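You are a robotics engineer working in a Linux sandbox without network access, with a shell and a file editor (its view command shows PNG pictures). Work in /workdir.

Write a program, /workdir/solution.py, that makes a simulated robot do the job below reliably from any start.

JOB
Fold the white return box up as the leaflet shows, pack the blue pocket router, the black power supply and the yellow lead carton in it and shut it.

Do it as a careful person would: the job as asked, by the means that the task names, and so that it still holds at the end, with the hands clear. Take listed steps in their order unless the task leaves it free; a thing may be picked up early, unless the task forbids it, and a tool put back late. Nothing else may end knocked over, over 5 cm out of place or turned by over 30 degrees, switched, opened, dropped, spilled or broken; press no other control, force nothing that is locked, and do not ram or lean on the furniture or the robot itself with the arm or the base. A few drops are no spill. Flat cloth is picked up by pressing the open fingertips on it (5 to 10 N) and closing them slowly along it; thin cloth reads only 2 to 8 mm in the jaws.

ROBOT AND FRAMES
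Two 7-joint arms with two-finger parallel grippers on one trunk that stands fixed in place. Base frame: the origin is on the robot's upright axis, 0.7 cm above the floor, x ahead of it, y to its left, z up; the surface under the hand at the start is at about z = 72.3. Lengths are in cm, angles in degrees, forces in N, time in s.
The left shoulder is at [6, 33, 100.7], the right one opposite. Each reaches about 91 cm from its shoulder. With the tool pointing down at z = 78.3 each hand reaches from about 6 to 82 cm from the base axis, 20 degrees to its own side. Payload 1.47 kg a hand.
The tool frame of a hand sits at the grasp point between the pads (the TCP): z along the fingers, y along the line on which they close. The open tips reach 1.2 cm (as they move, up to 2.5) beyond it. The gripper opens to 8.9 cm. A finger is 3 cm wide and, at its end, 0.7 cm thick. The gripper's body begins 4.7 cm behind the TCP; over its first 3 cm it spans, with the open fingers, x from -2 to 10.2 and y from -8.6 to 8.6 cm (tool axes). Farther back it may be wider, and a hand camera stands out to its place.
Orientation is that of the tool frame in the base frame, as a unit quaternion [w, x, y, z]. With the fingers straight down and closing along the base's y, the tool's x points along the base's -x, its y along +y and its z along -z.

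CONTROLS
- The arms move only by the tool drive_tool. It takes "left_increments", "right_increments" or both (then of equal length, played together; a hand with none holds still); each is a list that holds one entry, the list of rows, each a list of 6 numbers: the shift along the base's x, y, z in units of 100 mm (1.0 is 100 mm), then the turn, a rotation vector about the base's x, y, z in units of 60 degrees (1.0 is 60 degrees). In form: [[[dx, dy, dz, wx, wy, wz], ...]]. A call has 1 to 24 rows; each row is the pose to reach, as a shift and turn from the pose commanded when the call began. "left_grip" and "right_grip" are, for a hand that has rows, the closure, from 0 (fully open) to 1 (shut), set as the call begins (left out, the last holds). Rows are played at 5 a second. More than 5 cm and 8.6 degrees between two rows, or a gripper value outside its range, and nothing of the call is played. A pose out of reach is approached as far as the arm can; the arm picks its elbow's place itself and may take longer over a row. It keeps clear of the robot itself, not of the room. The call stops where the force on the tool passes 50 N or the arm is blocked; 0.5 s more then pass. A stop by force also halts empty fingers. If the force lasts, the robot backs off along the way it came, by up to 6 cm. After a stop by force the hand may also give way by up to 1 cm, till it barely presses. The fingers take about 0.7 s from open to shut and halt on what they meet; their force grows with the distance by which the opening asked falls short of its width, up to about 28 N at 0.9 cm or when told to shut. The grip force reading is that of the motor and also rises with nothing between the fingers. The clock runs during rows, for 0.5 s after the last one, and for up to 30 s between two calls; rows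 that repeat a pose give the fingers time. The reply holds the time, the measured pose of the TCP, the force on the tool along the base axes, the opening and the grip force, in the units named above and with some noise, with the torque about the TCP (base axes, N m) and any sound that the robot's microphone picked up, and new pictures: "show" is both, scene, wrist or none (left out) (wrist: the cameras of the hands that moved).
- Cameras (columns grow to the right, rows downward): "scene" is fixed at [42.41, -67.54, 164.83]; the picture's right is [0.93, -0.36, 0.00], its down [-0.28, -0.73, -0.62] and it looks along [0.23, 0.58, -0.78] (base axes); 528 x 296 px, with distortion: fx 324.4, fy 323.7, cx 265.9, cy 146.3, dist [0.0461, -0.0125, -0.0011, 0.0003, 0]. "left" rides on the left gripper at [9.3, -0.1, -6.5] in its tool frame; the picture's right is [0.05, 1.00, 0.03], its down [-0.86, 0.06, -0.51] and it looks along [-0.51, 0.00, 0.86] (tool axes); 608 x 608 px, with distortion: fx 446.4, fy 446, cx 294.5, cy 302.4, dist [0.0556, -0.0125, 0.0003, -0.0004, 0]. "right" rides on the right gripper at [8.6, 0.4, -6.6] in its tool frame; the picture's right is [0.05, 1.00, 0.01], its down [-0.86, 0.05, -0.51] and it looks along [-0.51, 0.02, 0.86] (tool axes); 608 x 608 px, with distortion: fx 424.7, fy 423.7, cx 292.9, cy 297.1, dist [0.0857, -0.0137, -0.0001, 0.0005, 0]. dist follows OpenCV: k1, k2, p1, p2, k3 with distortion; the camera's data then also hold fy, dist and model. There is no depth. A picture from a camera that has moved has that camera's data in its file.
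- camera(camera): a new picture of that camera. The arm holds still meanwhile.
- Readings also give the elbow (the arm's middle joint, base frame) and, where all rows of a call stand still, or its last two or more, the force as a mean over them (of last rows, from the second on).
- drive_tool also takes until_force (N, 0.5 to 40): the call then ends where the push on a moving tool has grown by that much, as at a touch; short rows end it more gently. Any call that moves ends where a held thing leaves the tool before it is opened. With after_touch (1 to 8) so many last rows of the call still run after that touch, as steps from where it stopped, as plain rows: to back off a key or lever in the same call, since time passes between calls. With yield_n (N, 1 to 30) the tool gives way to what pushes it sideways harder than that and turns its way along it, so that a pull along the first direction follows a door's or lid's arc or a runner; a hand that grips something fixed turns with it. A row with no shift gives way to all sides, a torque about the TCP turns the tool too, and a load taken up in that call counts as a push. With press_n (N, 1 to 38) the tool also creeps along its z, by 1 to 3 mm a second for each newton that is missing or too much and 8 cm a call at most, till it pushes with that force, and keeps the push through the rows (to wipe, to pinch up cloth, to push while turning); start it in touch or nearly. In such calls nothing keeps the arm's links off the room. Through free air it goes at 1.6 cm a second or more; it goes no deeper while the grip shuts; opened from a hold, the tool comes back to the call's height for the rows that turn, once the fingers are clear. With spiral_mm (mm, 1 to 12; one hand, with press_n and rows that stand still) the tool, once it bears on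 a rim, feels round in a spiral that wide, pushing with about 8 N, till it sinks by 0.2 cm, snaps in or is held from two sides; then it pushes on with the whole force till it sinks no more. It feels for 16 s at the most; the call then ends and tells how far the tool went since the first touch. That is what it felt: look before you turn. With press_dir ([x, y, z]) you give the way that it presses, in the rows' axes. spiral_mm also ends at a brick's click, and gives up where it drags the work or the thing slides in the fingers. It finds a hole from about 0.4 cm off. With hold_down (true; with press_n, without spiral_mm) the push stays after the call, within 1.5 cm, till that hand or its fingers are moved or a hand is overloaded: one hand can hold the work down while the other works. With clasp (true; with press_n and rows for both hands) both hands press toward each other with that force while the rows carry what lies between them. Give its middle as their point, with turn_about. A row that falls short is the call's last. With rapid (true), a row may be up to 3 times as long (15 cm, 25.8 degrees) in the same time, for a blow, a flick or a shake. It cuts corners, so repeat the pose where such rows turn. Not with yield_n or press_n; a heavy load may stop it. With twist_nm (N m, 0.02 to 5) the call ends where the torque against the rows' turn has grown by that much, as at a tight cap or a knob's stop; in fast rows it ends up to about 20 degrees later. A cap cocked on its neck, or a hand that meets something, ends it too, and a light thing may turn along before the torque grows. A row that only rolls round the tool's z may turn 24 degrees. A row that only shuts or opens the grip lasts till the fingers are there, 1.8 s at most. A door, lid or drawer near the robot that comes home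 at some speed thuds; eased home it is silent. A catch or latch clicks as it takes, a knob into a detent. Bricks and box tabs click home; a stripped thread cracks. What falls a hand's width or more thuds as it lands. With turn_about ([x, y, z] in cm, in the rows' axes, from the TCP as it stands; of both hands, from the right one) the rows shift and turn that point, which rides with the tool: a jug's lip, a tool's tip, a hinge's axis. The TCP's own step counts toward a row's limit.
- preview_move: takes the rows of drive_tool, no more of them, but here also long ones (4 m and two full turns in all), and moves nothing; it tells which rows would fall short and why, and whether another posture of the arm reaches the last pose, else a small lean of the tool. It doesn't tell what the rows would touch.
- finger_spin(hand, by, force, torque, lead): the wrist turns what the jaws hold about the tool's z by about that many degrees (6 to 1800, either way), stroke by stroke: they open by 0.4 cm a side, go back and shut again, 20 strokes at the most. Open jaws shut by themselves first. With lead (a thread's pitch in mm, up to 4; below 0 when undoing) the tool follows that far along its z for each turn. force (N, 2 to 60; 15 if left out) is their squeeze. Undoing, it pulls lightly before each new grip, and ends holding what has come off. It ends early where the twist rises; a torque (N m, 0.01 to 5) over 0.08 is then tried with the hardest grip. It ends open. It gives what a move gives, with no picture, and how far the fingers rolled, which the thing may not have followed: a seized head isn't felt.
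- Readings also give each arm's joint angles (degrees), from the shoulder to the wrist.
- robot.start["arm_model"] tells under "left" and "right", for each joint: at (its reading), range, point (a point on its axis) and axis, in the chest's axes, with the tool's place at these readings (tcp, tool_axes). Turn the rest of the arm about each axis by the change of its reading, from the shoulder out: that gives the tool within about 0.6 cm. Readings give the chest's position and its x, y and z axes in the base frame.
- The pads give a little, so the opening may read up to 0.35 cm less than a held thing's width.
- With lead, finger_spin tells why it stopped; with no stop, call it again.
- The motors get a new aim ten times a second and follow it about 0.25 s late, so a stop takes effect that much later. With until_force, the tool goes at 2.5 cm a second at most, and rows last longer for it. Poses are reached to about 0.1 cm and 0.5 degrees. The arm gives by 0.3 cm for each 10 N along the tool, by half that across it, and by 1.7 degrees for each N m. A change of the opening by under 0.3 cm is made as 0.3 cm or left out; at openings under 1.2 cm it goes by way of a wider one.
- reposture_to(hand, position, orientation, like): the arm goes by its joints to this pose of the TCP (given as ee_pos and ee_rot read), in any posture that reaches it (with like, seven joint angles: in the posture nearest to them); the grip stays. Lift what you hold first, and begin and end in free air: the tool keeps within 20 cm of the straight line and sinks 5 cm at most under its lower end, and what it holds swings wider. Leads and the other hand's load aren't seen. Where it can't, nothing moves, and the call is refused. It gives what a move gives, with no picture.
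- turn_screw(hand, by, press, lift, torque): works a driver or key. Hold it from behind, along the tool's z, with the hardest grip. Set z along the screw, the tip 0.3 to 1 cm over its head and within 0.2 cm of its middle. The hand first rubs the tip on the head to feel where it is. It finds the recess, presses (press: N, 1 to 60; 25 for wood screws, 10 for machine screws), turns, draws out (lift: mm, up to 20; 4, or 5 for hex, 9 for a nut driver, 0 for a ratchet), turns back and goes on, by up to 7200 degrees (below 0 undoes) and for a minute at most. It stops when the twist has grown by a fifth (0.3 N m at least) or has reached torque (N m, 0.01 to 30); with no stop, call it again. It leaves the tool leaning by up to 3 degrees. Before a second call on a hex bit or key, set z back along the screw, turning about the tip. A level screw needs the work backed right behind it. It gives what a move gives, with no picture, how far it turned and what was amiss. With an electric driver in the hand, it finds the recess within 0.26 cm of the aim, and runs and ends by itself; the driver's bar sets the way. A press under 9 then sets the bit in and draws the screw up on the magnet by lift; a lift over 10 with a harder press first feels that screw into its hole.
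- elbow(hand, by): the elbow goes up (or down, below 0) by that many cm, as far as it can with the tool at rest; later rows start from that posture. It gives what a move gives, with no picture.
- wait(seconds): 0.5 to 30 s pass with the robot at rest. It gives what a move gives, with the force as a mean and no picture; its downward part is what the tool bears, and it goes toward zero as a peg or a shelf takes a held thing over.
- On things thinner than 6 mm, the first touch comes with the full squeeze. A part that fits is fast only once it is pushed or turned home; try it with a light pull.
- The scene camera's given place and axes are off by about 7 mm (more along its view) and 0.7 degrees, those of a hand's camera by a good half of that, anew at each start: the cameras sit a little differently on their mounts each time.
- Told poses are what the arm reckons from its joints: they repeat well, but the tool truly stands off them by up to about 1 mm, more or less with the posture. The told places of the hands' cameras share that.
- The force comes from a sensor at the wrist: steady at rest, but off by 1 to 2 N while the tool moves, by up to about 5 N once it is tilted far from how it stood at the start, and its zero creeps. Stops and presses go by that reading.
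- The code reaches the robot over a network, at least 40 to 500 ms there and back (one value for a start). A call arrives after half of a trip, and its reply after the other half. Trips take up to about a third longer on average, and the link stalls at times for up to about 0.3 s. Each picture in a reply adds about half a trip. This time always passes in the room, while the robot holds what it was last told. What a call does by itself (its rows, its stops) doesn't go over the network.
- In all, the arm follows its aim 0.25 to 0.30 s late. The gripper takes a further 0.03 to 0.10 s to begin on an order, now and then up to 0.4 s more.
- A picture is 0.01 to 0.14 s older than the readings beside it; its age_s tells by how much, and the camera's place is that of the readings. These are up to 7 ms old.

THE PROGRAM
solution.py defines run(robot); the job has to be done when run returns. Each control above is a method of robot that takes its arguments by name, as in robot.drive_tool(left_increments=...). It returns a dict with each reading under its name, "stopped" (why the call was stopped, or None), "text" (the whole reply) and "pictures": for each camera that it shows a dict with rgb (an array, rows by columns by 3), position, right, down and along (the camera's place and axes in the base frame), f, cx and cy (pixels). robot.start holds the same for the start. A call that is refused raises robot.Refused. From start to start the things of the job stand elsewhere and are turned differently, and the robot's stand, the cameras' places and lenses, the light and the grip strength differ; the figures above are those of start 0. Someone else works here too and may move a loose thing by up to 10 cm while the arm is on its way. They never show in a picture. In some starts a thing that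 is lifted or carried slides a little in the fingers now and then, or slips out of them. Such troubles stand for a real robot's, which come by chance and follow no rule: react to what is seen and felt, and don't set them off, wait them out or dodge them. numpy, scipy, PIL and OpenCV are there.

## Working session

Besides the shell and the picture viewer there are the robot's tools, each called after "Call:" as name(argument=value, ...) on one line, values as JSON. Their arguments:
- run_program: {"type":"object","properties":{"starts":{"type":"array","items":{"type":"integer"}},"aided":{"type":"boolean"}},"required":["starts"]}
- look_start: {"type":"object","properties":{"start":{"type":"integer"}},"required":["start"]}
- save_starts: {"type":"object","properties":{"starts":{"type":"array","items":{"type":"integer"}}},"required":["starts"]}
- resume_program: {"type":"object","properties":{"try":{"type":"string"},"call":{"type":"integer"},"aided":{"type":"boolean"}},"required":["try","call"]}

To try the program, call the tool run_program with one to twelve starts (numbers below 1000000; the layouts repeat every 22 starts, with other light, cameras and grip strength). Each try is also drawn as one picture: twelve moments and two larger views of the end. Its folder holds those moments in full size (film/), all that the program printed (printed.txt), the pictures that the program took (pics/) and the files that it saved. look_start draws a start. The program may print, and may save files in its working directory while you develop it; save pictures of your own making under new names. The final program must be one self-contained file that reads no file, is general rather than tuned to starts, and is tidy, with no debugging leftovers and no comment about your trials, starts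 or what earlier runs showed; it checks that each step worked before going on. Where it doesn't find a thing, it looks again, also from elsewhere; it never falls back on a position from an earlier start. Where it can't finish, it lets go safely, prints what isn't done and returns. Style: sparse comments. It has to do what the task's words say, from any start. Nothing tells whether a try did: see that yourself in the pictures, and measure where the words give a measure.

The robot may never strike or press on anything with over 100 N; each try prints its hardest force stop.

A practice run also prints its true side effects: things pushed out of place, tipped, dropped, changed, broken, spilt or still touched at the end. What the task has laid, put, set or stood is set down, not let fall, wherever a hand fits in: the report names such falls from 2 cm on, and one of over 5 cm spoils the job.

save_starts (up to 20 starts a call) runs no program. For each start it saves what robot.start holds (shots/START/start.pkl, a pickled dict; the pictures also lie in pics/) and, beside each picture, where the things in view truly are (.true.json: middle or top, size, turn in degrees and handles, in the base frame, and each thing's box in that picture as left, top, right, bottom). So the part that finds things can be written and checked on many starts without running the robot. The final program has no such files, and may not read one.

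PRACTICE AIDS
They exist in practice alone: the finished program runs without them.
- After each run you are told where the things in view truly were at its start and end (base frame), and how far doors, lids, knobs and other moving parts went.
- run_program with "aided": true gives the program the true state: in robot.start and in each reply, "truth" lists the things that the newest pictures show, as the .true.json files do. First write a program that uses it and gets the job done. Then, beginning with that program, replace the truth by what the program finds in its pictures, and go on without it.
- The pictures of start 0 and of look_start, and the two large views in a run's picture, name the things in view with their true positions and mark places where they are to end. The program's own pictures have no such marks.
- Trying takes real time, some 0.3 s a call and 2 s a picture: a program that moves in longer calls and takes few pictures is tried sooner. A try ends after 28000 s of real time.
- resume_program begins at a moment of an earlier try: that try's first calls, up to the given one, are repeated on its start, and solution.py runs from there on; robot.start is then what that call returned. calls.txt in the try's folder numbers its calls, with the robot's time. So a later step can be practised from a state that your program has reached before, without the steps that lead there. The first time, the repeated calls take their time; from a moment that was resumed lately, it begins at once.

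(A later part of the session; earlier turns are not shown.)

Call:
run_program(starts=[1011,1012,1013,1014,1015,1016,1017,1018,1019,1020,1021])

```text
start 1011: the program ran to its end; ended at 973 s after 478 calls; force stops 0; side effects: none; picture: runs/081_start1011/film.png
truly, at the start (base frame, cm): white return box middle [65.7, -5.4, 73.9], turned 148.0 degrees; blue pocket router middle [56.4, 20.9, 74.9], turned -37.0 degrees; white return box inside top [65.6, -5.5, 74.0], turned 148.0 degrees; black power supply middle [58.5, -46.9, 74.8], turned 116.0 degrees; yellow lead carton middle [74.2, -29.5, 74.9], turned 160.0 degrees; white return box lid flap middle [49.7, -30.9, 73.9], turned to 0.0 degrees (shut 90.0, open 0.0); white return box lid middle [54.8, -22.8, 73.9], turned to 0.0 degrees (shut 90.0, open 0.0); white return box right lid wing middle [44.9, -16.9, 73.9], turned to 0.0 degrees (shut 90.0, open 0.0); white return box left lid wing middle [64.4, -29.1, 73.9], turned to 0.0 degrees (shut 90.0, open 0.0); white return box back wall middle [60.1, -14.3, 73.9], turned to -0.0 degrees (shut 90.0, open 0.0); white return box right back ear middle [49.5, -7.6, 73.9], turned to 0.0 degrees (shut 90.0, open 0.0); white return box right side middle [55.1, 1.3, 73.9], turned to 0.0 degrees (shut 90.0, open 0.0); white return box right front ear middle [60.8, 10.4, 73.9], turned to -0.0 degrees (shut 90.0, open 0.0); white return box left back ear middle [70.7, -20.9, 73.9], turned to 0.0 degrees (shut 90.0, open 0.0); white return box front wall middle [71.3, 3.6, 73.9], turned to -0.0 degrees (shut 90.0, open 0.0); white return box wall top middle [72.7, 5.8, 73.9], turned to -0.0 degrees (shut 90.0, open 0.0)
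truly, at the end (base frame, cm): white return box wall top middle [50.7, 16.9, 78.6], turned to 88.8 degrees (shut 90.0, open 0.0); white return box front wall middle [50.7, 17.2, 76.3], turned to 89.4 degrees (shut 90.0, open 0.0); white return box inner wall middle [50.7, 16.5, 76.3], turned to 90.4 degrees (shut 90.0, open 0.0); white return box lid middle [50.8, 8.5, 78.3], turned to 93.3 degrees (shut 90.0, open 0.0); white return box left lid wing middle [60.4, 8.9, 76.5], turned to 93.4 degrees (shut 90.0, open 0.0); white return box right lid wing middle [41.2, 8.6, 76.5], turned to 92.5 degrees (shut 90.0, open 0.0); white return box left side middle [61.0, 9.2, 76.3], turned to 89.5 degrees (shut 90.0, open 0.0); white return box right side middle [40.6, 8.9, 76.3], turned to 89.5 degrees (shut 90.0, open 0.0); white return box back wall middle [50.9, 0.9, 76.3], turned to 89.2 degrees (shut 90.0, open 0.0)
truly, parts that move: white return box lid flap turns from 90 (shut) to 0 (open) degrees: 0 at the start, 0 to 122.2 on the way, 86.7 at the end; white return box lid turns from 90 (shut) to 0 (open) degrees: 0 at the start, -0.8 to 93.3 on the way, 93.3 at the end; white return box right lid wing turns from 90 (shut) to 0 (open) degrees: 0 at the start, 0 to 169.3 on the way, 92.5 at the end; white return box left lid wing turns from 90 (shut) to 0 (open) degrees: 0 at the start, 0 to 170.9 on the way, 93.4 at the end; white return box back wall turns from 90 (shut) to 0 (open) degrees: -0 at the start, -0 to 90.5 on the way, 89.2 at the end; white return box right back ear turns from 90 (shut) to 0 (open) degrees: 0 at the start, -42.1 to 155.9 on the way, 89.5 at the end; white return box right side turns from 90 (shut) to 0 (open) degrees: 0 at the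 start, 0 to 149.9 on the way, 89.5 at the end; white return box right front ear turns from 90 (shut) to 0 (open) degrees: -0 at the start, -42.2 to 159.3 on the way, 89.6 at the end

start 1012: the program ran to its end; ended at 1260 s after 528 calls; force stops 1, the hardest at 50 N; side effects: none; picture: runs/081_start1012/film.png
truly, at the start (base frame, cm): white return box middle [63.9, -1.4, 72.5], turned 174.0 degrees; blue pocket router middle [82.5, -45.6, 73.4], turned 157.0 degrees; white return box inside top [63.8, -1.5, 72.6], turned 174.0 degrees; black power supply middle [54.5, -35.6, 73.6], turned 69.0 degrees; yellow lead carton middle [57.2, 31.9, 73.5], turned 151.0 degrees; white return box right front ear middle [52.5, 10.5, 72.5], turned to -0.0 degrees (shut 90.0, open 0.0); white return box right side middle [51.4, -0.1, 72.5], turned to 0.0 degrees (shut 90.0, open 0.0); white return box front wall middle [64.9, 9.1, 72.5], turned to -0.0 degrees (shut 90.0, open 0.0); white return box wall top middle [65.2, 11.8, 72.5], turned to -0.0 degrees (shut 90.0, open 0.0); white return box inner wall middle [65.4, 14.4, 72.5], turned to 0.0 degrees (shut 90.0, open 0.0); white return box right lid wing middle [50.4, -21.0, 72.5], turned to 0.0 degrees (shut 90.0, open 0.0); white return box right back ear middle [50.4, -10.6, 72.5], turned to 0.0 degrees (shut 90.0, open 0.0); white return box back wall middle [62.8, -11.8, 72.5], turned to -0.0 degrees (shut 90.0, open 0.0); white return box lid middle [61.9, -21.8, 72.5], turned to 0.0 degrees (shut 90.0, open 0.0); white return box left front ear middle [77.4, 8.1, 72.5], turned to -0.0 degrees (shut 90.0, open 0.0); white return box lid flap middle [60.9, -31.3, 72.5], turned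 to 0.0 degrees (shut 90.0, open 0.0)
truly, at the end (base frame, cm): white return box wall top middle [59.7, 17.0, 77.2], turned to 88.9 degrees (shut 90.0, open 0.0); white return box lid flap middle [59.7, 16.1, 75.2], turned to 86.6 degrees (shut 90.0, open 0.0); white return box front wall middle [59.7, 17.3, 74.8], turned to 89.4 degrees (shut 90.0, open 0.0); white return box inner wall middle [59.7, 16.6, 74.9], turned to 90.2 degrees (shut 90.0, open 0.0); white return box lid middle [59.1, 8.4, 77.1], turned to 93.0 degrees (shut 90.0, open 0.0); white return box left lid wing middle [68.7, 8.1, 75.3], turned to 95.1 degrees (shut 90.0, open 0.0); white return box right lid wing middle [49.6, 9.3, 75.3], turned to 94.7 degrees (shut 90.0, open 0.0); white return box left side middle [69.3, 8.4, 74.8], turned to 89.5 degrees (shut 90.0, open 0.0); white return box right side middle [49.1, 9.8, 74.8], turned to 89.6 degrees (shut 90.0, open 0.0); white return box back wall middle [58.6, 0.9, 74.8], turned to 87.4 degrees (shut 90.0, open 0.0)
truly, parts that move: white return box right front ear turns from 90 (shut) to 0 (open) degrees: -0 at the start, -33.2 to 160.7 on the way, 89.6 at the end; white return box right side turns from 90 (shut) to 0 (open) degrees: 0 at the start, 0 to 147.8 on the way, 89.6 at the end; white return box front wall turns from 90 (shut) to 0 (open) degrees: -0 at the start, -0 to 90.6 on the way, 89.4 at the end; white return box wall top turns from 90 (shut) to 0 (open) degrees: -0 at the start, -0.1 to 98.1 on the way, 88.9 at the end; white return box inner wall turns from 90 (shut) to 0 (open) degrees: 0 at the start, 0 to 108.2 on the way, 90.2 at the end; white return box right lid wing turns from 90 (shut) to 0 (open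) degrees: 0 at the start, 0 to 169.5 on the way, 94.7 at the end; white return box right back ear turns from 90 (shut) to 0 (open) degrees: 0 at the start, -33.2 to 157.6 on the way, 89.4 at the end; white return box back wall turns from 90 (shut) to 0 (open) degrees: -0 at the start, -0 to 90.5 on the way, 87.4 at the end
Trouble: stopped in row 4 (right hand): the force on the tool passed its limit at 50 N (the readings are from after the stop); the commanded pose is now the measured one

start 1013: the program ran to its end; ended at 1161 s after 510 calls; force stops 1, the hardest at 50 N; side effects: none; picture: runs/081_start1013/film.png
truly, at the start (base frame, cm): white return box middle [61.2, -6.2, 73.7], turned -10.0 degrees; blue pocket router middle [58.2, -45.2, 74.5], turned -144.0 degrees; white return box inside top [61.2, -6.0, 73.8], turned -10.0 degrees; black power supply middle [50.4, 25.9, 74.6], turned 162.0 degrees; yellow lead carton middle [63.7, -30.7, 74.6], turned -171.0 degrees; white return box inner wall middle [58.5, -21.8, 73.7], turned to 0.0 degrees (shut 90.0, open 0.0); white return box left front ear middle [47.0, -14.6, 73.7], turned to -0.0 degrees (shut 90.0, open 0.0); white return box wall top middle [58.9, -19.2, 73.7], turned to -0.0 degrees (shut 90.0, open 0.0); white return box front wall middle [59.4, -16.6, 73.7], turned to -0.0 degrees (shut 90.0, open 0.0); white return box left back ear middle [50.7, 6.3, 73.7], turned to 0.0 degrees (shut 90.0, open 0.0); white return box left side middle [48.9, -4.0, 73.7], turned to 0.0 degrees (shut 90.0, open 0.0); white return box left lid wing middle [53.4, 16.3, 73.7], turned to 0.0 degrees (shut 90.0, open 0.0); white return box right front ear middle [71.7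, -18.9, 73.7], turned to -0.0 degrees (shut 90.0, open 0.0); white return box back wall middle [63.0, 4.2, 73.7], turned to -0.0 degrees (shut 90.0, open 0.0); white return box lid middle [64.7, 14.0, 73.7], turned to 0.0 degrees (shut 90.0, open 0.0); white return box right side middle [73.5, -8.3, 73.7], turned to 0.0 degrees (shut 90.0, open 0.0)
truly, at the end (base frame, cm): white return box wall top middle [51.0, -17.0, 78.4], turned to 89.0 degrees (shut 90.0, open 0.0); white return box front wall middle [51.0, -17.3, 76.0], turned to 89.4 degrees (shut 90.0, open 0.0); white return box inner wall middle [51.0, -16.6, 76.1], turned to 90.1 degrees (shut 90.0, open 0.0); white return box lid flap middle [51.0, -16.2, 75.8], turned to 86.0 degrees (shut 90.0, open 0.0); white return box lid middle [51.1, -8.5, 78.0], turned to 93.9 degrees (shut 90.0, open 0.0); white return box right lid wing middle [60.6, -8.9, 76.2], turned to 95.1 degrees (shut 90.0, open 0.0); white return box left lid wing middle [41.5, -8.6, 76.2], turned to 94.6 degrees (shut 90.0, open 0.0); white return box right side middle [61.3, -9.3, 76.0], turned to 89.5 degrees (shut 90.0, open 0.0); white return box left side middle [40.9, -9.0, 76.0], turned to 89.5 degrees (shut 90.0, open 0.0); white return box back wall middle [51.2, -0.9, 76.0], turned to 88.6 degrees (shut 90.0, open 0.0); box leaflet middle [90.3, -15.9, 86.8], turned -98.0 degrees
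truly, parts that move: white return box inner wall turns from 90 (shut) to 0 (open) degrees: 0 at the start, 0 to 108.1 on the way, 90.1 at the end; white return box left front ear turns from 90 (shut) to 0 (open) degrees: -0 at the start, -33.4 to 159.4 on the way, 89.6 at the end; white return box wall top turns from 90 (shut) to 0 (open) degrees: -0 at the start, -0 to 98 on the way, 89 at the end; white return box front wall turns from 90 (shut) to 0 (open) degrees: -0 at the start, -0 to 90.6 on the way, 89.4 at the end; white return box left back ear turns from 90 (shut) to 0 (open) degrees: 0 at the start, -33.3 to 157.4 on the way, 89.5 at the end; white return box left side turns from 90 (shut) to 0 (open) degrees: 0 at the start, 0 to 147.8 on the way, 89.5 at the end; white return box left lid wing turns from 90 (shut) to 0 (open) degrees: 0 at the start, 0 to 170.2 on the way, 94.6 at the end; white return box right front ear turns from 90 (shut) to 0 (open) degrees: -0 at the start, -27.9 to 157 on the way, 89.6 at the end
Trouble: stopped in row 4 (left hand): the force on the tool passed its limit at 50 N (the readings are from after the stop); the commanded pose is now the measured one

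start 1014: the program ran to its end; ended at 1173 s after 494 calls; force stops 0; side effects: none; picture: runs/081_start1014/film.png
truly, at the start (base frame, cm): white return box middle [58.9, -15.7, 73.9], turned 30.0 degrees; blue pocket router middle [62.4, 25.1, 74.9], turned 30.0 degrees; white return box inside top [58.8, -15.5, 74.0], turned 30.0 degrees; black power supply middle [70.1, -54.4, 74.9], turned -107.0 degrees; yellow lead carton middle [56.9, -41.6, 74.8], turned -106.0 degrees; white return box lid flap middle [44.0, 10.5, 73.9], turned to 0.0 degrees (shut 90.0, open 0.0); white return box left lid wing middle [38.6, -3.3, 73.9], turned to 0.0 degrees (shut 90.0, open 0.0); white return box lid middle [48.7, 2.2, 73.9], turned to 0.0 degrees (shut 90.0, open 0.0); white return box left front ear middle [53.3, -31.2, 73.9], turned to -0.0 degrees (shut 90.0, open 0.0); white return box left side middle [48.0, -21.9, 73.9], turned to 0.0 degrees (shut 90.0, open 0.0); white return box right lid wing middle [58.6, 8.1, 73.9], turned to 0.0 degrees (shut 90.0, open 0.0); white return box left back ear middle [42.8, -12.8, 73.9], turned to 0.0 degrees (shut 90.0, open 0.0); white return box back wall middle [53.7, -6.5, 73.9], turned to -0.0 degrees (shut 90.0, open 0.0); white return box right back ear middle [64.5, -0.4, 73.9], turned to 0.0 degrees (shut 90.0, open 0.0); white return box front wall middle [64.1, -24.8, 73.9], turned to -0.0 degrees (shut 90.0, open 0.0); white return box wall top middle [65.4, -27.2, 73.9], turned to -0.0 degrees (shut 90.0, open 0.0)
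truly, at the end (base frame, cm): white return box middle [56.2, -6.3, 73.9], turned -3.0 degrees; white return box wall top middle [55.8, -14.2, 78.6], turned to 89.6 degrees (shut 90.0, open 0.0); white return box front wall middle [55.8, -14.5, 76.3], turned to 89.4 degrees (shut 90.0, open 0.0); white return box inner wall middle [55.8, -13.8, 76.3], turned to 89.6 degrees (shut 90.0, open 0.0); white return box lid flap middle [55.8, -13.4, 76.0], turned to 85.4 degrees (shut 90.0, open 0.0); white return box lid middle [56.2, -5.7, 78.3], turned to 94.4 degrees (shut 90.0, open 0.0); white return box left lid wing middle [46.6, -5.4, 76.5], turned to 93.7 degrees (shut 90.0, open 0.0); white return box right lid wing middle [65.7, -6.4, 76.5], turned to 95.9 degrees (shut 90.0, open 0.0); white return box left side middle [46.0, -5.8, 76.3], turned to 89.6 degrees (shut 90.0, open 0.0); white return box right side middle [66.3, -6.8, 76.3], turned to 89.6 degrees (shut 90.0, open 0.0); white return box back wall middle [56.6, 1.9, 76.3], turned to 88.0 degrees (shut 90.0, open 0.0); box leaflet middle [93.9, -10.7, 87.0], turned -85.0 degrees
truly, parts that move: white return box lid flap turns from 90 (shut) to 0 (open) degrees: 0 at the start, 0 to 121.8 on the way, 85.4 at the end; white return box left lid wing turns from 90 (shut) to 0 (open) degrees: 0 at the start, 0 to 168.6 on the way, 93.7 at the end; white return box lid turns from 90 (shut) to 0 (open) degrees: 0 at the start, -0.7 to 94.4 on the way, 94.4 at the end; white return box left front ear turns from 90 (shut) to 0 (open) degrees: -0 at the start, -27.9 to 158.7 on the way, 89.6 at the end; white return box left side turns from 90 (shut) to 0 (open) degrees: 0 at the start, 0 to 146.5 on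 the way, 89.6 at the end; white return box right lid wing turns from 90 (shut) to 0 (open) degrees: 0 at the start, 0 to 172 on the way, 95.9 at the end; white return box left back ear turns from 90 (shut) to 0 (open) degrees: 0 at the start, -27.9 to 157.2 on the way, 89.4 at the end; white return box back wall turns from 90 (shut) to 0 (open) degrees: -0 at the start, -0 to 90.5 on the way, 88 at the end

start 1015: the program ran to its end; ended at 1113 s after 499 calls; force stops 2, the hardest at 50 N; side effects: none; picture: runs/081_start1015/film.png
truly, at the start (base frame, cm): white return box middle [62.9, -12.5, 73.0], turned 8.0 degrees; blue pocket router middle [71.6, 35.0, 73.9], turned -134.0 degrees; white return box inside top [62.9, -12.3, 73.1], turned 8.0 degrees; black power supply middle [59.9, -48.6, 73.9], turned 55.0 degrees; yellow lead carton middle [61.0, -36.1, 73.9], turned -91.0 degrees; white return box left front ear middle [52.1, -24.9, 73.0], turned to -0.0 degrees (shut 90.0, open 0.0); white return box left lid wing middle [48.5, 6.5, 73.0], turned to 0.0 degrees (shut 90.0, open 0.0); white return box left back ear middle [49.0, -3.9, 73.0], turned to 0.0 degrees (shut 90.0, open 0.0); white return box left side middle [50.5, -14.3, 73.0], turned to 0.0 degrees (shut 90.0, open 0.0); white return box lid middle [59.9, 7.8, 73.0], turned to 0.0 degrees (shut 90.0, open 0.0); white return box wall top middle [64.8, -25.5, 73.0], turned to -0.0 degrees (shut 90.0, open 0.0); white return box lid flap middle [58.5, 17.3, 73.0], turned to 0.0 degrees (shut 90.0, open 0.0); white return box front wall middle [64.4, -22.9, 73.0], turned to -0.0 degrees (shut 90.0, open 0.0); white return box inner wall middle [65.2,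 -28.2, 73.0], turned to 0.0 degrees (shut 90.0, open 0.0); white return box back wall middle [61.4, -2.1, 73.0], turned to -0.0 degrees (shut 90.0, open 0.0); white return box right lid wing middle [71.3, 9.8, 73.0], turned to 0.0 degrees (shut 90.0, open 0.0)
truly, at the end (base frame, cm): white return box wall top middle [55.5, -15.3, 77.7], turned to 88.5 degrees (shut 90.0, open 0.0); white return box front wall middle [55.5, -15.7, 75.3], turned to 89.4 degrees (shut 90.0, open 0.0); white return box inner wall middle [55.5, -14.9, 75.4], turned to 90.6 degrees (shut 90.0, open 0.0); white return box lid flap middle [55.5, -14.5, 75.1], turned to 86.3 degrees (shut 90.0, open 0.0); white return box lid middle [56.0, -6.9, 77.3], turned to 93.6 degrees (shut 90.0, open 0.0); white return box left lid wing middle [46.4, -6.6, 75.5], turned to 93.9 degrees (shut 90.0, open 0.0); white return box right lid wing middle [65.5, -7.7, 75.5], turned to 94.6 degrees (shut 90.0, open 0.0); white return box left side middle [45.8, -6.9, 75.3], turned to 89.5 degrees (shut 90.0, open 0.0); white return box right side middle [66.1, -8.1, 75.3], turned to 89.5 degrees (shut 90.0, open 0.0); white return box back wall middle [56.4, 0.7, 75.3], turned to 88.8 degrees (shut 90.0, open 0.0)
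truly, parts that move: white return box left front ear turns from 90 (shut) to 0 (open) degrees: -0 at the start, -37.1 to 158.8 on the way, 89.6 at the end; white return box left lid wing turns from 90 (shut) to 0 (open) degrees: 0 at the start, 0 to 170.4 on the way, 93.9 at the end; white return box left back ear turns from 90 (shut) to 0 (open) degrees: 0 at the start, -37.1 to 155.6 on the way, 89.5 at the end; white return box left side turns from 90 (shut) to 0 (open) degrees: 0 at the start, 0 to 148.6 on the way, 89.5 at the end; white return box lid turns from 90 (shut) to 0 (open) degrees: 0 at the start, -0.8 to 93.6 on the way, 93.6 at the end; white return box wall top turns from 90 (shut) to 0 (open) degrees: -0 at the start, -0.1 to 98 on the way, 88.5 at the end; white return box lid flap turns from 90 (shut) to 0 (open) degrees: 0 at the start, 0 to 121.7 on the way, 86.3 at the end; white return box front wall turns from 90 (shut) to 0 (open) degrees: -0 at the start, -0 to 90.6 on the way, 89.4 at the end
Trouble: stopped in row 4 (left hand): the force on the tool passed its limit at 50 N (the readings are from after the stop); the commanded pose is now the measured one
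Trouble: stopped in row 8 (left hand): the force on the tool passed its limit at 50 N (the readings are from after the stop); the commanded pose is now the measured one

start 1016: the program ran to its end; ended at 991 s after 473 calls; force stops 0; side effects: none; picture: runs/081_start1016/film.png
truly, at the start (base frame, cm): white return box middle [64.5, -1.5, 74.1], turned 9.0 degrees; blue pocket router middle [62.8, 47.0, 75.1], turned 37.0 degrees; white return box inside top [64.5, -1.3, 74.3], turned 9.0 degrees; black power supply middle [61.4, -43.0, 75.2], turned 133.0 degrees; yellow lead carton middle [55.4, -27.2, 75.1], turned -90.0 degrees; white return box left lid wing middle [49.9, 17.4, 74.1], turned to 0.0 degrees (shut 90.0, open 0.0); white return box left back ear middle [50.6, 7.0, 74.1], turned to 0.0 degrees (shut 90.0, open 0.0); white return box lid middle [61.4, 18.8, 74.1], turned to 0.0 degrees (shut 90.0, open 0.0); white return box back wall middle [62.9, 8.9, 74.1], turned to -0.0 degrees (shut 90.0, open 0.0); white return box lid flap middle [59.9, 28.3, 74.1], turned to 0.0 degrees (shut 90.0, open 0.0); white return box left front ear middle [53.8, -14.0, 74.1], turned to -0.0 degrees (shut 90.0, open 0.0); white return box left side middle [52.2, -3.4, 74.1], turned to 0.0 degrees (shut 90.0, open 0.0); white return box right lid wing middle [72.7, 20.9, 74.1], turned to 0.0 degrees (shut 90.0, open 0.0); white return box right back ear middle [75.3, 10.8, 74.1], turned to 0.0 degrees (shut 90.0, open 0.0); white return box wall top middle [66.6, -14.5, 74.1], turned to -0.0 degrees (shut 90.0, open 0.0); white return box front wall middle [66.1, -11.9, 74.1], turned to -0.0 degrees (shut 90.0, open 0.0)
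truly, at the end (base frame, cm): white return box middle [51.8, -9.2, 74.1], turned -3.0 degrees; white return box wall top middle [51.4, -17.0, 78.9], turned to 88.6 degrees (shut 90.0, open 0.0); white return box front wall middle [51.3, -17.4, 76.5], turned to 89.4 degrees (shut 90.0, open 0.0); white return box inner wall middle [51.4, -16.7, 76.6], turned to 90.5 degrees (shut 90.0, open 0.0); white return box lid flap middle [51.4, -16.2, 76.3], turned to 85.4 degrees (shut 90.0, open 0.0); white return box lid middle [51.8, -8.5, 78.5], turned to 94.4 degrees (shut 90.0, open 0.0); white return box left lid wing middle [42.3, -8.2, 76.7], turned to 93.5 degrees (shut 90.0, open 0.0); white return box right lid wing middle [61.4, -9.3, 76.7], turned to 92.8 degrees (shut 90.0, open 0.0); white return box left side middle [41.7, -8.6, 76.5], turned to 89.6 degrees (shut 90.0, open 0.0); white return box right side middle [62.0, -9.8, 76.5], turned to 89.6 degrees (shut 90.0, open 0.0); white return box back wall middle [52.3, -1.0, 76.5], turned to 88.0 degrees (shut 90.0, open 0.0)
truly, parts that move: white return box left lid wing turns from 90 (shut) to 0 (open) degrees: 0 at the start, 0 to 170 on the way, 93.5 at the end; white return box left back ear turns from 90 (shut) to 0 (open) degrees: 0 at the start, -38.4 to 155.7 on the way, 89.4 at the end; white return box lid turns from 90 (shut) to 0 (open) degrees: 0 at the start, -0.7 to 94.4 on the way, 94.4 at the end; white return box back wall turns from 90 (shut) to 0 (open) degrees: -0 at the start, -0 to 90.5 on the way, 88 at the end; white return box lid flap turns from 90 (shut) to 0 (open) degrees: 0 at the start, 0 to 121.7 on the way, 85.4 at the end; white return box left front ear turns from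 90 (shut) to 0 (open) degrees: -0 at the start, -38.4 to 157.7 on the way, 89.6 at the end; white return box left side turns from 90 (shut) to 0 (open) degrees: 0 at the start, 0 to 148.9 on the way, 89.6 at the end; white return box right lid wing turns from 90 (shut) to 0 (open) degrees: 0 at the start, 0 to 169.6 on the way, 92.8 at the end

start 1017: the program ran to its end; ended at 1084 s after 516 calls; force stops 0; side effects: none; picture: runs/081_start1017/film.png
truly, at the start (base frame, cm): white return box middle [60.6, -0.2, 72.9], turned 15.0 degrees; blue pocket router middle [75.2, -21.0, 73.9], turned 146.0 degrees; white return box inside top [60.5, -0.1, 73.1], turned 15.0 degrees; black power supply middle [58.8, 43.6, 73.9], turned -97.0 degrees; yellow lead carton middle [66.1, -34.6, 73.8], turned -149.0 degrees; white return box left lid wing middle [44.0, 16.9, 72.9], turned to 0.0 degrees (shut 90.0, open 0.0); white return box left back ear middle [45.8, 6.6, 72.9], turned to 0.0 degrees (shut 90.0, open 0.0); white return box left front ear middle [51.3, -13.9, 72.9], turned to -0.0 degrees (shut 90.0, open 0.0); white return box lid middle [55.2, 19.6, 72.9], turned to -0.0 degrees (shut 90.0, open 0.0); white return box back wall middle [57.8, 9.9, 72.9], turned to -0.0 degrees (shut 90.0, open 0.0); white return box left side middle [48.5, -3.5, 72.9], turned to 0.0 degrees (shut 90.0, open 0.0); white return box lid flap middle [52.7, 28.8, 72.9], turned to 0.0 degrees (shut 90.0, open 0.0); white return box wall top middle [64.0, -13.0, 72.9], turned to -0.0 degrees (shut 90.0, open 0.0); white return box inner wall middle [64.7, -15.5, 72.9], turned to -0.0 degrees (shut 90.0, open 0.0); white return box front wall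 middle [63.3, -10.4, 72.9], turned to -0.0 degrees (shut 90.0, open 0.0); white return box right lid wing middle [66.2, 22.9, 72.9], turned to 0.0 degrees (shut 90.0, open 0.0)
truly, at the end (base frame, cm): white return box middle [59.7, -8.9, 72.9], turned 4.0 degrees; white return box inside top [59.7, -8.7, 73.1], turned 4.0 degrees; white return box wall top middle [60.2, -16.7, 77.6], turned to 89.0 degrees (shut 90.0, open 0.0); white return box front wall middle [60.2, -17.1, 75.3], turned to 89.4 degrees (shut 90.0, open 0.0); white return box inner wall middle [60.2, -16.4, 75.3], turned to 90.1 degrees (shut 90.0, open 0.0); white return box lid flap middle [60.2, -15.9, 75.1], turned to 86.0 degrees (shut 90.0, open 0.0); white return box lid middle [59.7, -8.3, 77.3], turned to 93.9 degrees (shut 90.0, open 0.0); white return box right lid wing middle [69.3, -7.9, 75.5], turned to 92.8 degrees (shut 90.0, open 0.0); white return box left lid wing middle [50.0, -9.1, 75.5], turned to 90.6 degrees (shut 90.0, open 0.0); white return box right side middle [69.9, -8.3, 75.3], turned to 89.5 degrees (shut 90.0, open 0.0); white return box left side middle [49.6, -9.5, 75.3], turned to 89.6 degrees (shut 90.0, open 0.0); white return box back wall middle [59.2, -0.7, 75.3], turned to 88.5 degrees (shut 90.0, open 0.0)
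truly, parts that move: white return box left lid wing turns from 90 (shut) to 0 (open) degrees: 0 at the start, 0 to 165.2 on the way, 90.6 at the end; white return box left back ear turns from 90 (shut) to 0 (open) degrees: 0 at the start, -30 to 157.9 on the way, 89.5 at the end; white return box left front ear turns from 90 (shut) to 0 (open) degrees: -0 at the start, -30.1 to 158.1 on the way, 89.6 at the end; white return box lid turns from 90 (shut) to 0 (open) degrees: -0 at the start, -0.7 to 93.9 on the way, 93.9 at the end; white return box back wall turns from 90 (shut) to 0 (open) degrees: -0 at the start, -0 to 90.5 on the way, 88.5 at the end; white return box left side turns from 90 (shut) to 0 (open) degrees: 0 at the start, 0 to 147.1 on the way, 89.6 at the end; white return box lid flap turns from 90 (shut) to 0 (open) degrees: 0 at the start, 0 to 121.5 on the way, 86 at the end; white return box wall top turns from 90 (shut) to 0 (open) degrees: -0 at the start, -0.1 to 98 on the way, 89 at the end

start 1018: the program ran to its end; ended at 1055 s after 471 calls; force stops 0; side effects: none; picture: runs/081_start1018/film.png
truly, at the start (base frame, cm): white return box middle [58.2, -16.5, 72.4], turned 2.0 degrees; blue pocket router middle [55.6, -46.1, 73.5], turned -112.0 degrees; white return box inside top [58.2, -16.3, 72.6], turned 2.0 degrees; black power supply middle [45.5, -46.4, 73.5], turned 20.0 degrees; yellow lead carton middle [67.8, 24.7, 73.4], turned 102.0 degrees; white return box left lid wing middle [46.0, 3.9, 72.4], turned to 0.0 degrees (shut 90.0, open 0.0); white return box lid middle [57.5, 4.0, 72.4], turned to 0.0 degrees (shut 90.0, open 0.0); white return box lid flap middle [57.1, 13.6, 72.4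], turned to 0.0 degrees (shut 90.0, open 0.0); white return box left back ear middle [45.3, -6.5, 72.4], turned to 0.0 degrees (shut 90.0, open 0.0); white return box back wall middle [57.8, -6.0, 72.4], turned to -0.0 degrees (shut 90.0, open 0.0); white return box right lid wing middle [69.0, 4.8, 72.4], turned to 0.0 degrees (shut 90.0, open 0.0); white return box left front ear middle [46.1, -27.7, 72.4], turned to -0.0 degrees (shut 90.0, open 0.0); white return box right back ear middle [70.3, -5.6, 72.4], turned to 0.0 degrees (shut 90.0, open 0.0); white return box left side middle [45.7, -16.9, 72.4], turned to 0.0 degrees (shut 90.0, open 0.0); white return box inner wall middle [58.8, -32.3, 72.4], turned to 0.0 degrees (shut 90.0, open 0.0); white return box wall top middle [58.7, -29.7, 72.4], turned to -0.0 degrees (shut 90.0, open 0.0)
truly, at the end (base frame, cm): white return box wall top middle [49.5, -17.1, 77.1], turned to 89.2 degrees (shut 90.0, open 0.0); white return box front wall middle [49.4, -17.4, 74.8], turned to 89.4 degrees (shut 90.0, open 0.0); white return box inner wall middle [49.5, -16.7, 74.8], turned to 89.9 degrees (shut 90.0, open 0.0); white return box lid flap middle [49.6, -16.3, 74.5], turned to 86.4 degrees (shut 90.0, open 0.0); white return box lid middle [50.3, -8.7, 76.8], turned to 93.6 degrees (shut 90.0, open 0.0); white return box left lid wing middle [40.7, -8.0, 75.0], turned to 93.5 degrees (shut 90.0, open 0.0); white return box right lid wing middle [59.8, -9.8, 75.0], turned to 94.4 degrees (shut 90.0, open 0.0); white return box left side middle [40.1, -8.3, 74.8], turned to 89.6 degrees (shut 90.0, open 0.0); white return box right side middle [60.3, -10.2, 74.8], turned to 89.5 degrees (shut 90.0, open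 0.0); white return box back wall middle [51.0, -1.1, 74.8], turned to 88.9 degrees (shut 90.0, open 0.0)
truly, parts that move: white return box left lid wing turns from 90 (shut) to 0 (open) degrees: 0 at the start, 0 to 169 on the way, 93.5 at the end; white return box lid turns from 90 (shut) to 0 (open) degrees: 0 at the start, -0.7 to 93.6 on the way, 93.6 at the end; white return box lid flap turns from 90 (shut) to 0 (open) degrees: 0 at the start, 0 to 121.9 on the way, 86.4 at the end; white return box left back ear turns from 90 (shut) to 0 (open) degrees: 0 at the start, -35.9 to 157.3 on the way, 89.5 at the end; white return box back wall turns from 90 (shut) to 0 (open) degrees: -0 at the start, -0 to 90.5 on the way, 88.9 at the end; white return box right lid wing turns from 90 (shut) to 0 (open) degrees: 0 at the start, 0 to 169.5 on the way, 94.4 at the end; white return box left front ear turns from 90 (shut) to 0 (open) degrees: -0 at the start, -35.9 to 159.6 on the way, 89.6 at the end; white return box right back ear turns from 90 (shut) to 0 (open) degrees: 0 at the start, -30 to 155.2 on the way, 89.5 at the end

start 1019: the program ran to its end; ended at 955 s after 483 calls; force stops 0; side effects: none; picture: runs/081_start1019/film.png
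truly, at the start (base frame, cm): white return box middle [55.1, -11.3, 72.9], turned 3.0 degrees; blue pocket router middle [51.0, -36.8, 73.8], turned 72.0 degrees; white return box inside top [55.1, -11.2, 73.1], turned 3.0 degrees; black power supply middle [58.2, 32.3, 73.9], turned -36.0 degrees; yellow lead carton middle [65.9, -35.7, 73.9], turned 14.0 degrees; white return box inner wall middle [55.9, -27.2, 72.9], turned to 0.0 degrees (shut 90.0, open 0.0); white return box wall top middle [55.8, -24.5, 72.9], turned to -0.0 degrees (shut 90.0, open 0.0); white return box front wall middle [55.7, -21.9, 72.9], turned to -0.0 degrees (shut 90.0, open 0.0); white return box left front ear middle [43.2, -22.7, 72.9], turned to -0.0 degrees (shut 90.0, open 0.0); white return box right front ear middle [68.2, -21.4, 72.9], turned to -0.0 degrees (shut 90.0, open 0.0); white return box left lid wing middle [42.6, 8.9, 72.9], turned to 0.0 degrees (shut 90.0, open 0.0); white return box lid middle [54.1, 9.2, 72.9], turned to 0.0 degrees (shut 90.0, open 0.0); white return box left back ear middle [42.1, -1.5, 72.9], turned to 0.0 degrees (shut 90.0, open 0.0); white return box back wall middle [54.6, -0.8, 72.9], turned to -0.0 degrees (shut 90.0, open 0.0); white return box left side middle [42.6, -12.0, 72.9], turned to 0.0 degrees (shut 90.0, open 0.0); white return box lid flap middle [53.6, 18.7, 72.9], turned to 0.0 degrees (shut 90.0, open 0.0)
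truly, at the end (base frame, cm): white return box middle [51.7, -9.4, 72.9], turned 2.0 degrees; white return box wall top middle [52.0, -17.3, 77.7], turned to 88.9 degrees (shut 90.0, open 0.0); white return box front wall middle [52.0, -17.6, 75.3], turned to 89.4 degrees (shut 90.0, open 0.0); white return box inner wall middle [52.0, -16.9, 75.4], turned to 90.3 degrees (shut 90.0, open 0.0); white return box lid flap middle [51.9, -16.4, 75.1], turned to 85.1 degrees (shut 90.0, open 0.0); white return box lid middle [51.7, -8.7, 77.3], turned to 94.6 degrees (shut 90.0, open 0.0); white return box left lid wing middle [42.1, -9.2, 75.5], turned to 92.3 degrees (shut 90.0, open 0.0); white return box right lid wing middle [61.4, -8.7, 75.5], turned to 92.5 degrees (shut 90.0, open 0.0); white return box left side middle [41.6, -9.7, 75.3], turned to 89.6 degrees (shut 90.0, open 0.0); white return box right side middle [61.9, -9.1, 75.3], turned to 89.6 degrees (shut 90.0, open 0.0); white return box back wall middle [51.5, -1.2, 75.3], turned to 87.8 degrees (shut 90.0, open 0.0); box leaflet middle [87.7, -11.9, 86.1], turned -84.0 degrees
truly, parts that move: white return box inner wall turns from 90 (shut) to 0 (open) degrees: 0 at the start, 0 to 108.6 on the way, 90.3 at the end; white return box wall top turns from 90 (shut) to 0 (open) degrees: -0 at the start, -0.1 to 98 on the way, 88.9 at the end; white return box front wall turns from 90 (shut) to 0 (open) degrees: -0 at the start, -0 to 90.6 on the way, 89.4 at the end; white return box left front ear turns from 90 (shut) to 0 (open) degrees: -0 at the start, -32.3 to 158.4 on the way, 89.6 at the end; white return box right front ear turns from 90 (shut) to 0 (open) degrees: -0 at the start, -27.9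 to 157.7 on the way, 89.6 at the end; white return box left lid wing turns from 90 (shut) to 0 (open) degrees: 0 at the start, 0 to 169 on the way, 92.3 at the end; white return box lid turns from 90 (shut) to 0 (open) degrees: 0 at the start, -0.8 to 94.6 on the way, 94.6 at the end; white return box left back ear turns from 90 (shut) to 0 (open) degrees: 0 at the start, -32.2 to 156.6 on the way, 89.4 at the end

start 1020: the program ran to its end; ended at 1015 s after 471 calls; force stops 0; side effects: none; picture: runs/081_start1020/film.png
truly, at the start (base frame, cm): white return box middle [60.7, -5.0, 73.5], turned 49.0 degrees; blue pocket router middle [49.4, -42.2, 74.4], turned -20.0 degrees; white return box inside top [60.5, -4.8, 73.7], turned 49.0 degrees; black power supply middle [74.1, -37.8, 74.5], turned 156.0 degrees; yellow lead carton middle [53.2, 36.9, 74.5], turned -23.0 degrees; white return box left front ear middle [60.6, -21.4, 73.5], turned to -0.0 degrees (shut 90.0, open 0.0); white return box left side middle [52.5, -14.4, 73.5], turned to 0.0 degrees (shut 90.0, open 0.0); white return box lid middle [45.1, 8.4, 73.5], turned to -0.0 degrees (shut 90.0, open 0.0); white return box lid flap middle [37.9, 14.7, 73.5], turned to 0.0 degrees (shut 90.0, open 0.0); white return box right lid wing middle [52.4, 17.4, 73.5], turned to 0.0 degrees (shut 90.0, open 0.0); white return box back wall middle [52.7, 1.9, 73.5], turned to -0.0 degrees (shut 90.0, open 0.0); white return box left lid wing middle [37.4, -0.1, 73.5], turned to 0.0 degrees (shut 90.0, open 0.0); white return box left back ear middle [44.6, -7.6, 73.5], turned to 0.0 degrees (shut 90.0, open 0.0); white return box front wall middle [68.6, -11.8, 73.5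], turned to -0.0 degrees (shut 90.0, open 0.0); white return box wall top middle [70.7, -13.6, 73.5], turned to -0.0 degrees (shut 90.0, open 0.0); white return box right back ear middle [60.9, 11.3, 73.5], turned to 0.0 degrees (shut 90.0, open 0.0)
truly, at the end (base frame, cm): white return box wall top middle [51.9, -16.9, 78.2], turned to 89.2 degrees (shut 90.0, open 0.0); white return box front wall middle [51.9, -17.2, 75.9], turned to 89.4 degrees (shut 90.0, open 0.0); white return box inner wall middle [51.9, -16.5, 75.9], turned to 89.9 degrees (shut 90.0, open 0.0); white return box lid flap middle [51.9, -16.1, 75.6], turned to 87.0 degrees (shut 90.0, open 0.0); white return box lid middle [51.8, -8.5, 77.9], turned to 93.1 degrees (shut 90.0, open 0.0); white return box right lid wing middle [61.4, -8.7, 76.1], turned to 92.9 degrees (shut 90.0, open 0.0); white return box left lid wing middle [42.2, -8.8, 76.1], turned to 92.6 degrees (shut 90.0, open 0.0); white return box right side middle [62.0, -9.0, 75.9], turned to 89.5 degrees (shut 90.0, open 0.0); white return box left side middle [41.7, -9.1, 75.9], turned to 89.5 degrees (shut 90.0, open 0.0); white return box back wall middle [51.8, -0.9, 75.9], turned to 89.4 degrees (shut 90.0, open 0.0); box leaflet middle [91.6, -7.5, 86.6], turned -87.0 degrees
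truly, parts that move: white return box left front ear turns from 90 (shut) to 0 (open) degrees: -0 at the start, -35.9 to 158.4 on the way, 89.6 at the end; white return box left side turns from 90 (shut) to 0 (open) degrees: 0 at the start, 0 to 148.4 on the way, 89.5 at the end; white return box lid turns from 90 (shut) to 0 (open) degrees: -0 at the start, -0.7 to 93.1 on the way, 93.1 at the end; white return box lid flap turns from 90 (shut) to 0 (open) degrees: 0 at the start, 0 to 123.8 on the way, 87 at the end; white return box right lid wing turns from 90 (shut) to 0 (open) degrees: 0 at the start, 0 to 168.9 on the way, 92.9 at the end; white return box back wall turns from 90 (shut) to 0 (open) degrees: -0 at the start, -0 to 90.5 on the way, 89.4 at the end; white return box left lid wing turns from 90 (shut) to 0 (open) degrees: 0 at the start, 0 to 168 on the way, 92.6 at the end; white return box left back ear turns from 90 (shut) to 0 (open) degrees: 0 at the start, -35.9 to 156.6 on the way, 89.5 at the end

start 1021: the program ran to its end; ended at 1091 s after 508 calls; force stops 0; side effects: none; picture: runs/081_start1021/film.png
truly, at the start (base frame, cm): white return box middle [54.3, -19.3, 73.4], turned 3.0 degrees; blue pocket router middle [72.1, -45.5, 74.4], turned 119.0 degrees; white return box inside top [54.3, -19.1, 73.5], turned 3.0 degrees; black power supply middle [55.4, 20.3, 74.4], turned 118.0 degrees; yellow lead carton middle [74.2, -36.2, 74.3], turned 85.0 degrees; white return box lid middle [53.1, 1.2, 73.4], turned to 0.0 degrees (shut 90.0, open 0.0); white return box back wall middle [53.7, -8.8, 73.4], turned to -0.0 degrees (shut 90.0, open 0.0); white return box right lid wing middle [64.6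, 2.2, 73.4], turned to 0.0 degrees (shut 90.0, open 0.0); white return box lid flap middle [52.6, 10.7, 73.4], turned to 0.0 degrees (shut 90.0, open 0.0); white return box left lid wing middle [41.6, 0.8, 73.4], turned to 0.0 degrees (shut 90.0, open 0.0); white return box right back ear middle [66.2, -8.1, 73.4], turned to 0.0 degrees (shut 90.0, open 0.0); white return box left back ear middle [41.2, -9.6, 73.4], turned to 0.0 degrees (shut 90.0, open 0.0); white return box left front ear middle [42.5, -30.7, 73.4], turned to -0.0 degrees (shut 90.0, open 0.0); white return box right side middle [66.8, -18.5, 73.4], turned to 0.0 degrees (shut 90.0, open 0.0); white return box left side middle [41.8, -20.0, 73.4], turned to 0.0 degrees (shut 90.0, open 0.0); white return box wall top middle [55.1, -32.5, 73.4], turned to -0.0 degrees (shut 90.0, open 0.0)
truly, at the end (base frame, cm): white return box middle [52.4, -9.2, 73.4], turned 0.0 degrees; white return box wall top middle [52.3, -17.1, 78.1], turned to 89.5 degrees (shut 90.0, open 0.0); white return box front wall middle [52.3, -17.4, 75.7], turned to 89.4 degrees (shut 90.0, open 0.0); white return box inner wall middle [52.3, -16.7, 75.8], turned to 89.7 degrees (shut 90.0, open 0.0); white return box lid flap middle [52.3, -16.3, 75.5], turned to 84.7 degrees (shut 90.0, open 0.0); white return box lid middle [52.4, -8.5, 77.7], turned to 95.0 degrees (shut 90.0, open 0.0); white return box left lid wing middle [42.8, -8.7, 75.9], turned to 93.0 degrees (shut 90.0, open 0.0); white return box right lid wing middle [61.9, -8.8, 75.9], turned to 94.3 degrees (shut 90.0, open 0.0); white return box left side middle [42.2, -9.2, 75.7], turned to 89.7 degrees (shut 90.0, open 0.0); white return box right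 side middle [62.5, -9.3, 75.7], turned to 89.7 degrees (shut 90.0, open 0.0); white return box back wall middle [52.4, -1.0, 75.7], turned to 87.5 degrees (shut 90.0, open 0.0); box leaflet middle [89.4, -9.9, 86.5], turned -93.0 degrees
truly, parts that move: white return box lid turns from 90 (shut) to 0 (open) degrees: 0 at the start, -0.8 to 95 on the way, 95 at the end; white return box back wall turns from 90 (shut) to 0 (open) degrees: -0 at the start, -0 to 90.5 on the way, 87.5 at the end; white return box right lid wing turns from 90 (shut) to 0 (open) degrees: 0 at the start, 0 to 171 on the way, 94.3 at the end; white return box lid flap turns from 90 (shut) to 0 (open) degrees: 0 at the start, 0 to 122.3 on the way, 84.7 at the end; white return box left lid wing turns from 90 (shut) to 0 (open) degrees: 0 at the start, 0 to 169.1 on the way, 93 at the end; white return box right back ear turns from 90 (shut) to 0 (open) degrees: 0 at the start, -27.9 to 157.4 on the way, 89.4 at the end; white return box left back ear turns from 90 (shut) to 0 (open) degrees: 0 at the start, -39.7 to 156.7 on the way, 89.4 at the end; white return box left front ear turns from 90 (shut) to 0 (open) degrees: -0 at the start, -39.7 to 157.5 on the way, 89.6 at the end
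```

View /workdir/runs/081_start1015/film.png

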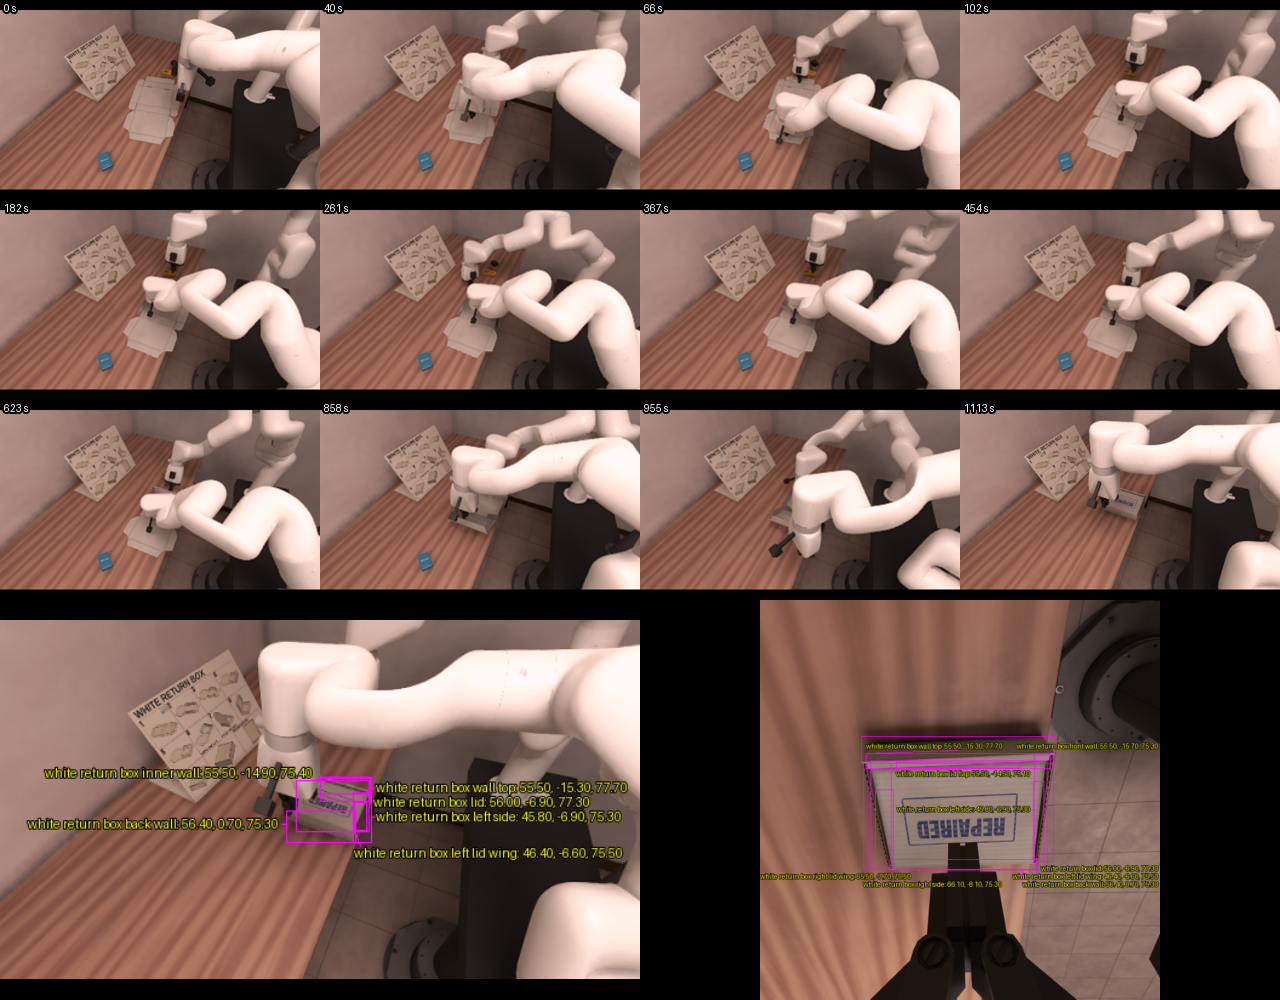

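```bash
cd /workdir; for s in 1012 1013 1015; do echo == $s; grep -n -i -E "stop|force" runs/081_start$s/calls.txt | head; ls runs/081_start$s; ls runs/081_start$s/pics | wc -l; done; ls runs/081_start1015/pics | grep png | tr '\n' ' '
```

```text
== 1012
calls.txt
film
film.png
pics
printed.txt
solution.py
224
== 1013
calls.txt
film
film.png
pics
printed.txt
solution.py
214
== 1015
calls.txt
film
film.png
pics
printed.txt
solution.py
214
000_left.png 000_right.png 000_scene.png 006_left.png 007_right.png 010_left.png 011_right.png 013_left.png 014_right.png 026_left.png 027_right.png 032_left.png 033_right.png 036_left.png 037_right.png 040_left.png 041_right.png 051_left.png 053_right.png 063_left.png 064_right.png 066_left.png 067_right.png 075_left.png 076_right.png 098_left.png 099_right.png 106_left.png 107_right.png 121_left.png 122_right.png 129_left.png 130_right.png 138_left.png 139_right.png 147_left.png 148_right.png 154_left.png 155_right.png 162_left.png 163_right.png 171_left.png 172_right.png 180_left.png 181_right.png 186_left.png 187_right.png 194_left.png 195_right.png 208_left.png 209_right.png 216_left.png 217_right.png 248_left.png 249_right.png 255_left.png 256_right.png 267_left.png 268_right.png 275_left.png 276_right.png 303_left.png 304_right.png 310_left.png 311_right.png 322_left.png 323_right.png 329_left.png 330_right.png 344_left.png 345_right.png 353_left.png 354_right.png 370_left.png 371_right.png 377_left.png 378_right.png 385_left.png 386_right.png 396_left.png 397_right.png 403_left.png 404_right.png 411_left.png 412_right.png 427_left.png 428_right.png 434_left.png 435_right.png 441_left.png 442_right.png 448_left.png 449_right.png 453_left.png 468_left.png 472_left.png 473_right.png 477_right.png 492_right.png 495_left.png 496_right.png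 500_right.png 516_right.png 519_left.png 520_right.png 548_left.png 549_right.png 
```

```bash
cd /workdir && cat > mont.py <<'EOF'
import sys,glob,cv2,numpy as np,re,os
tag=sys.argv[1]
tiles=[]
for d in sorted(glob.glob(f'runs/{tag}_start*')):
    P=sorted(glob.glob(d+'/pics/*.png'))
    num=lambda p:int(os.path.basename(p)[:3])
    pairs=[(a,b) for a,b in zip(P,P[1:]) if 'left' in os.path.basename(a) and 'right' in os.path.basename(b) and num(b)-num(a)<=2]
    k=max(i for i in range(1,len(pairs)) if num(pairs[i][0])-num(pairs[i-1][0])>20)
    lidright=int(d.split('start')[1])%22 in (0,16,17,18,21)
    f=0 if lidright else 1
    ims=[cv2.resize(cv2.imread(p)[100:480,70:540],(310,250),interpolation=cv2.INTER_AREA) for p in (pairs[k-1][f],pairs[-1][f])]
    t=np.hstack(ims);cv2.putText(t,d.split('start')[1],(5,20),0,.7,(0,255,255),2);tiles.append(t)
while len(tiles)%3: tiles.append(tiles[0]*0)
cv2.imwrite(f'mont_{tag}.png',np.vstack([np.hstack(tiles[i:i+3]) for i in range(0,len(tiles),3)]))
EOF
python3 mont.py 081
```

```text
(no output)
```

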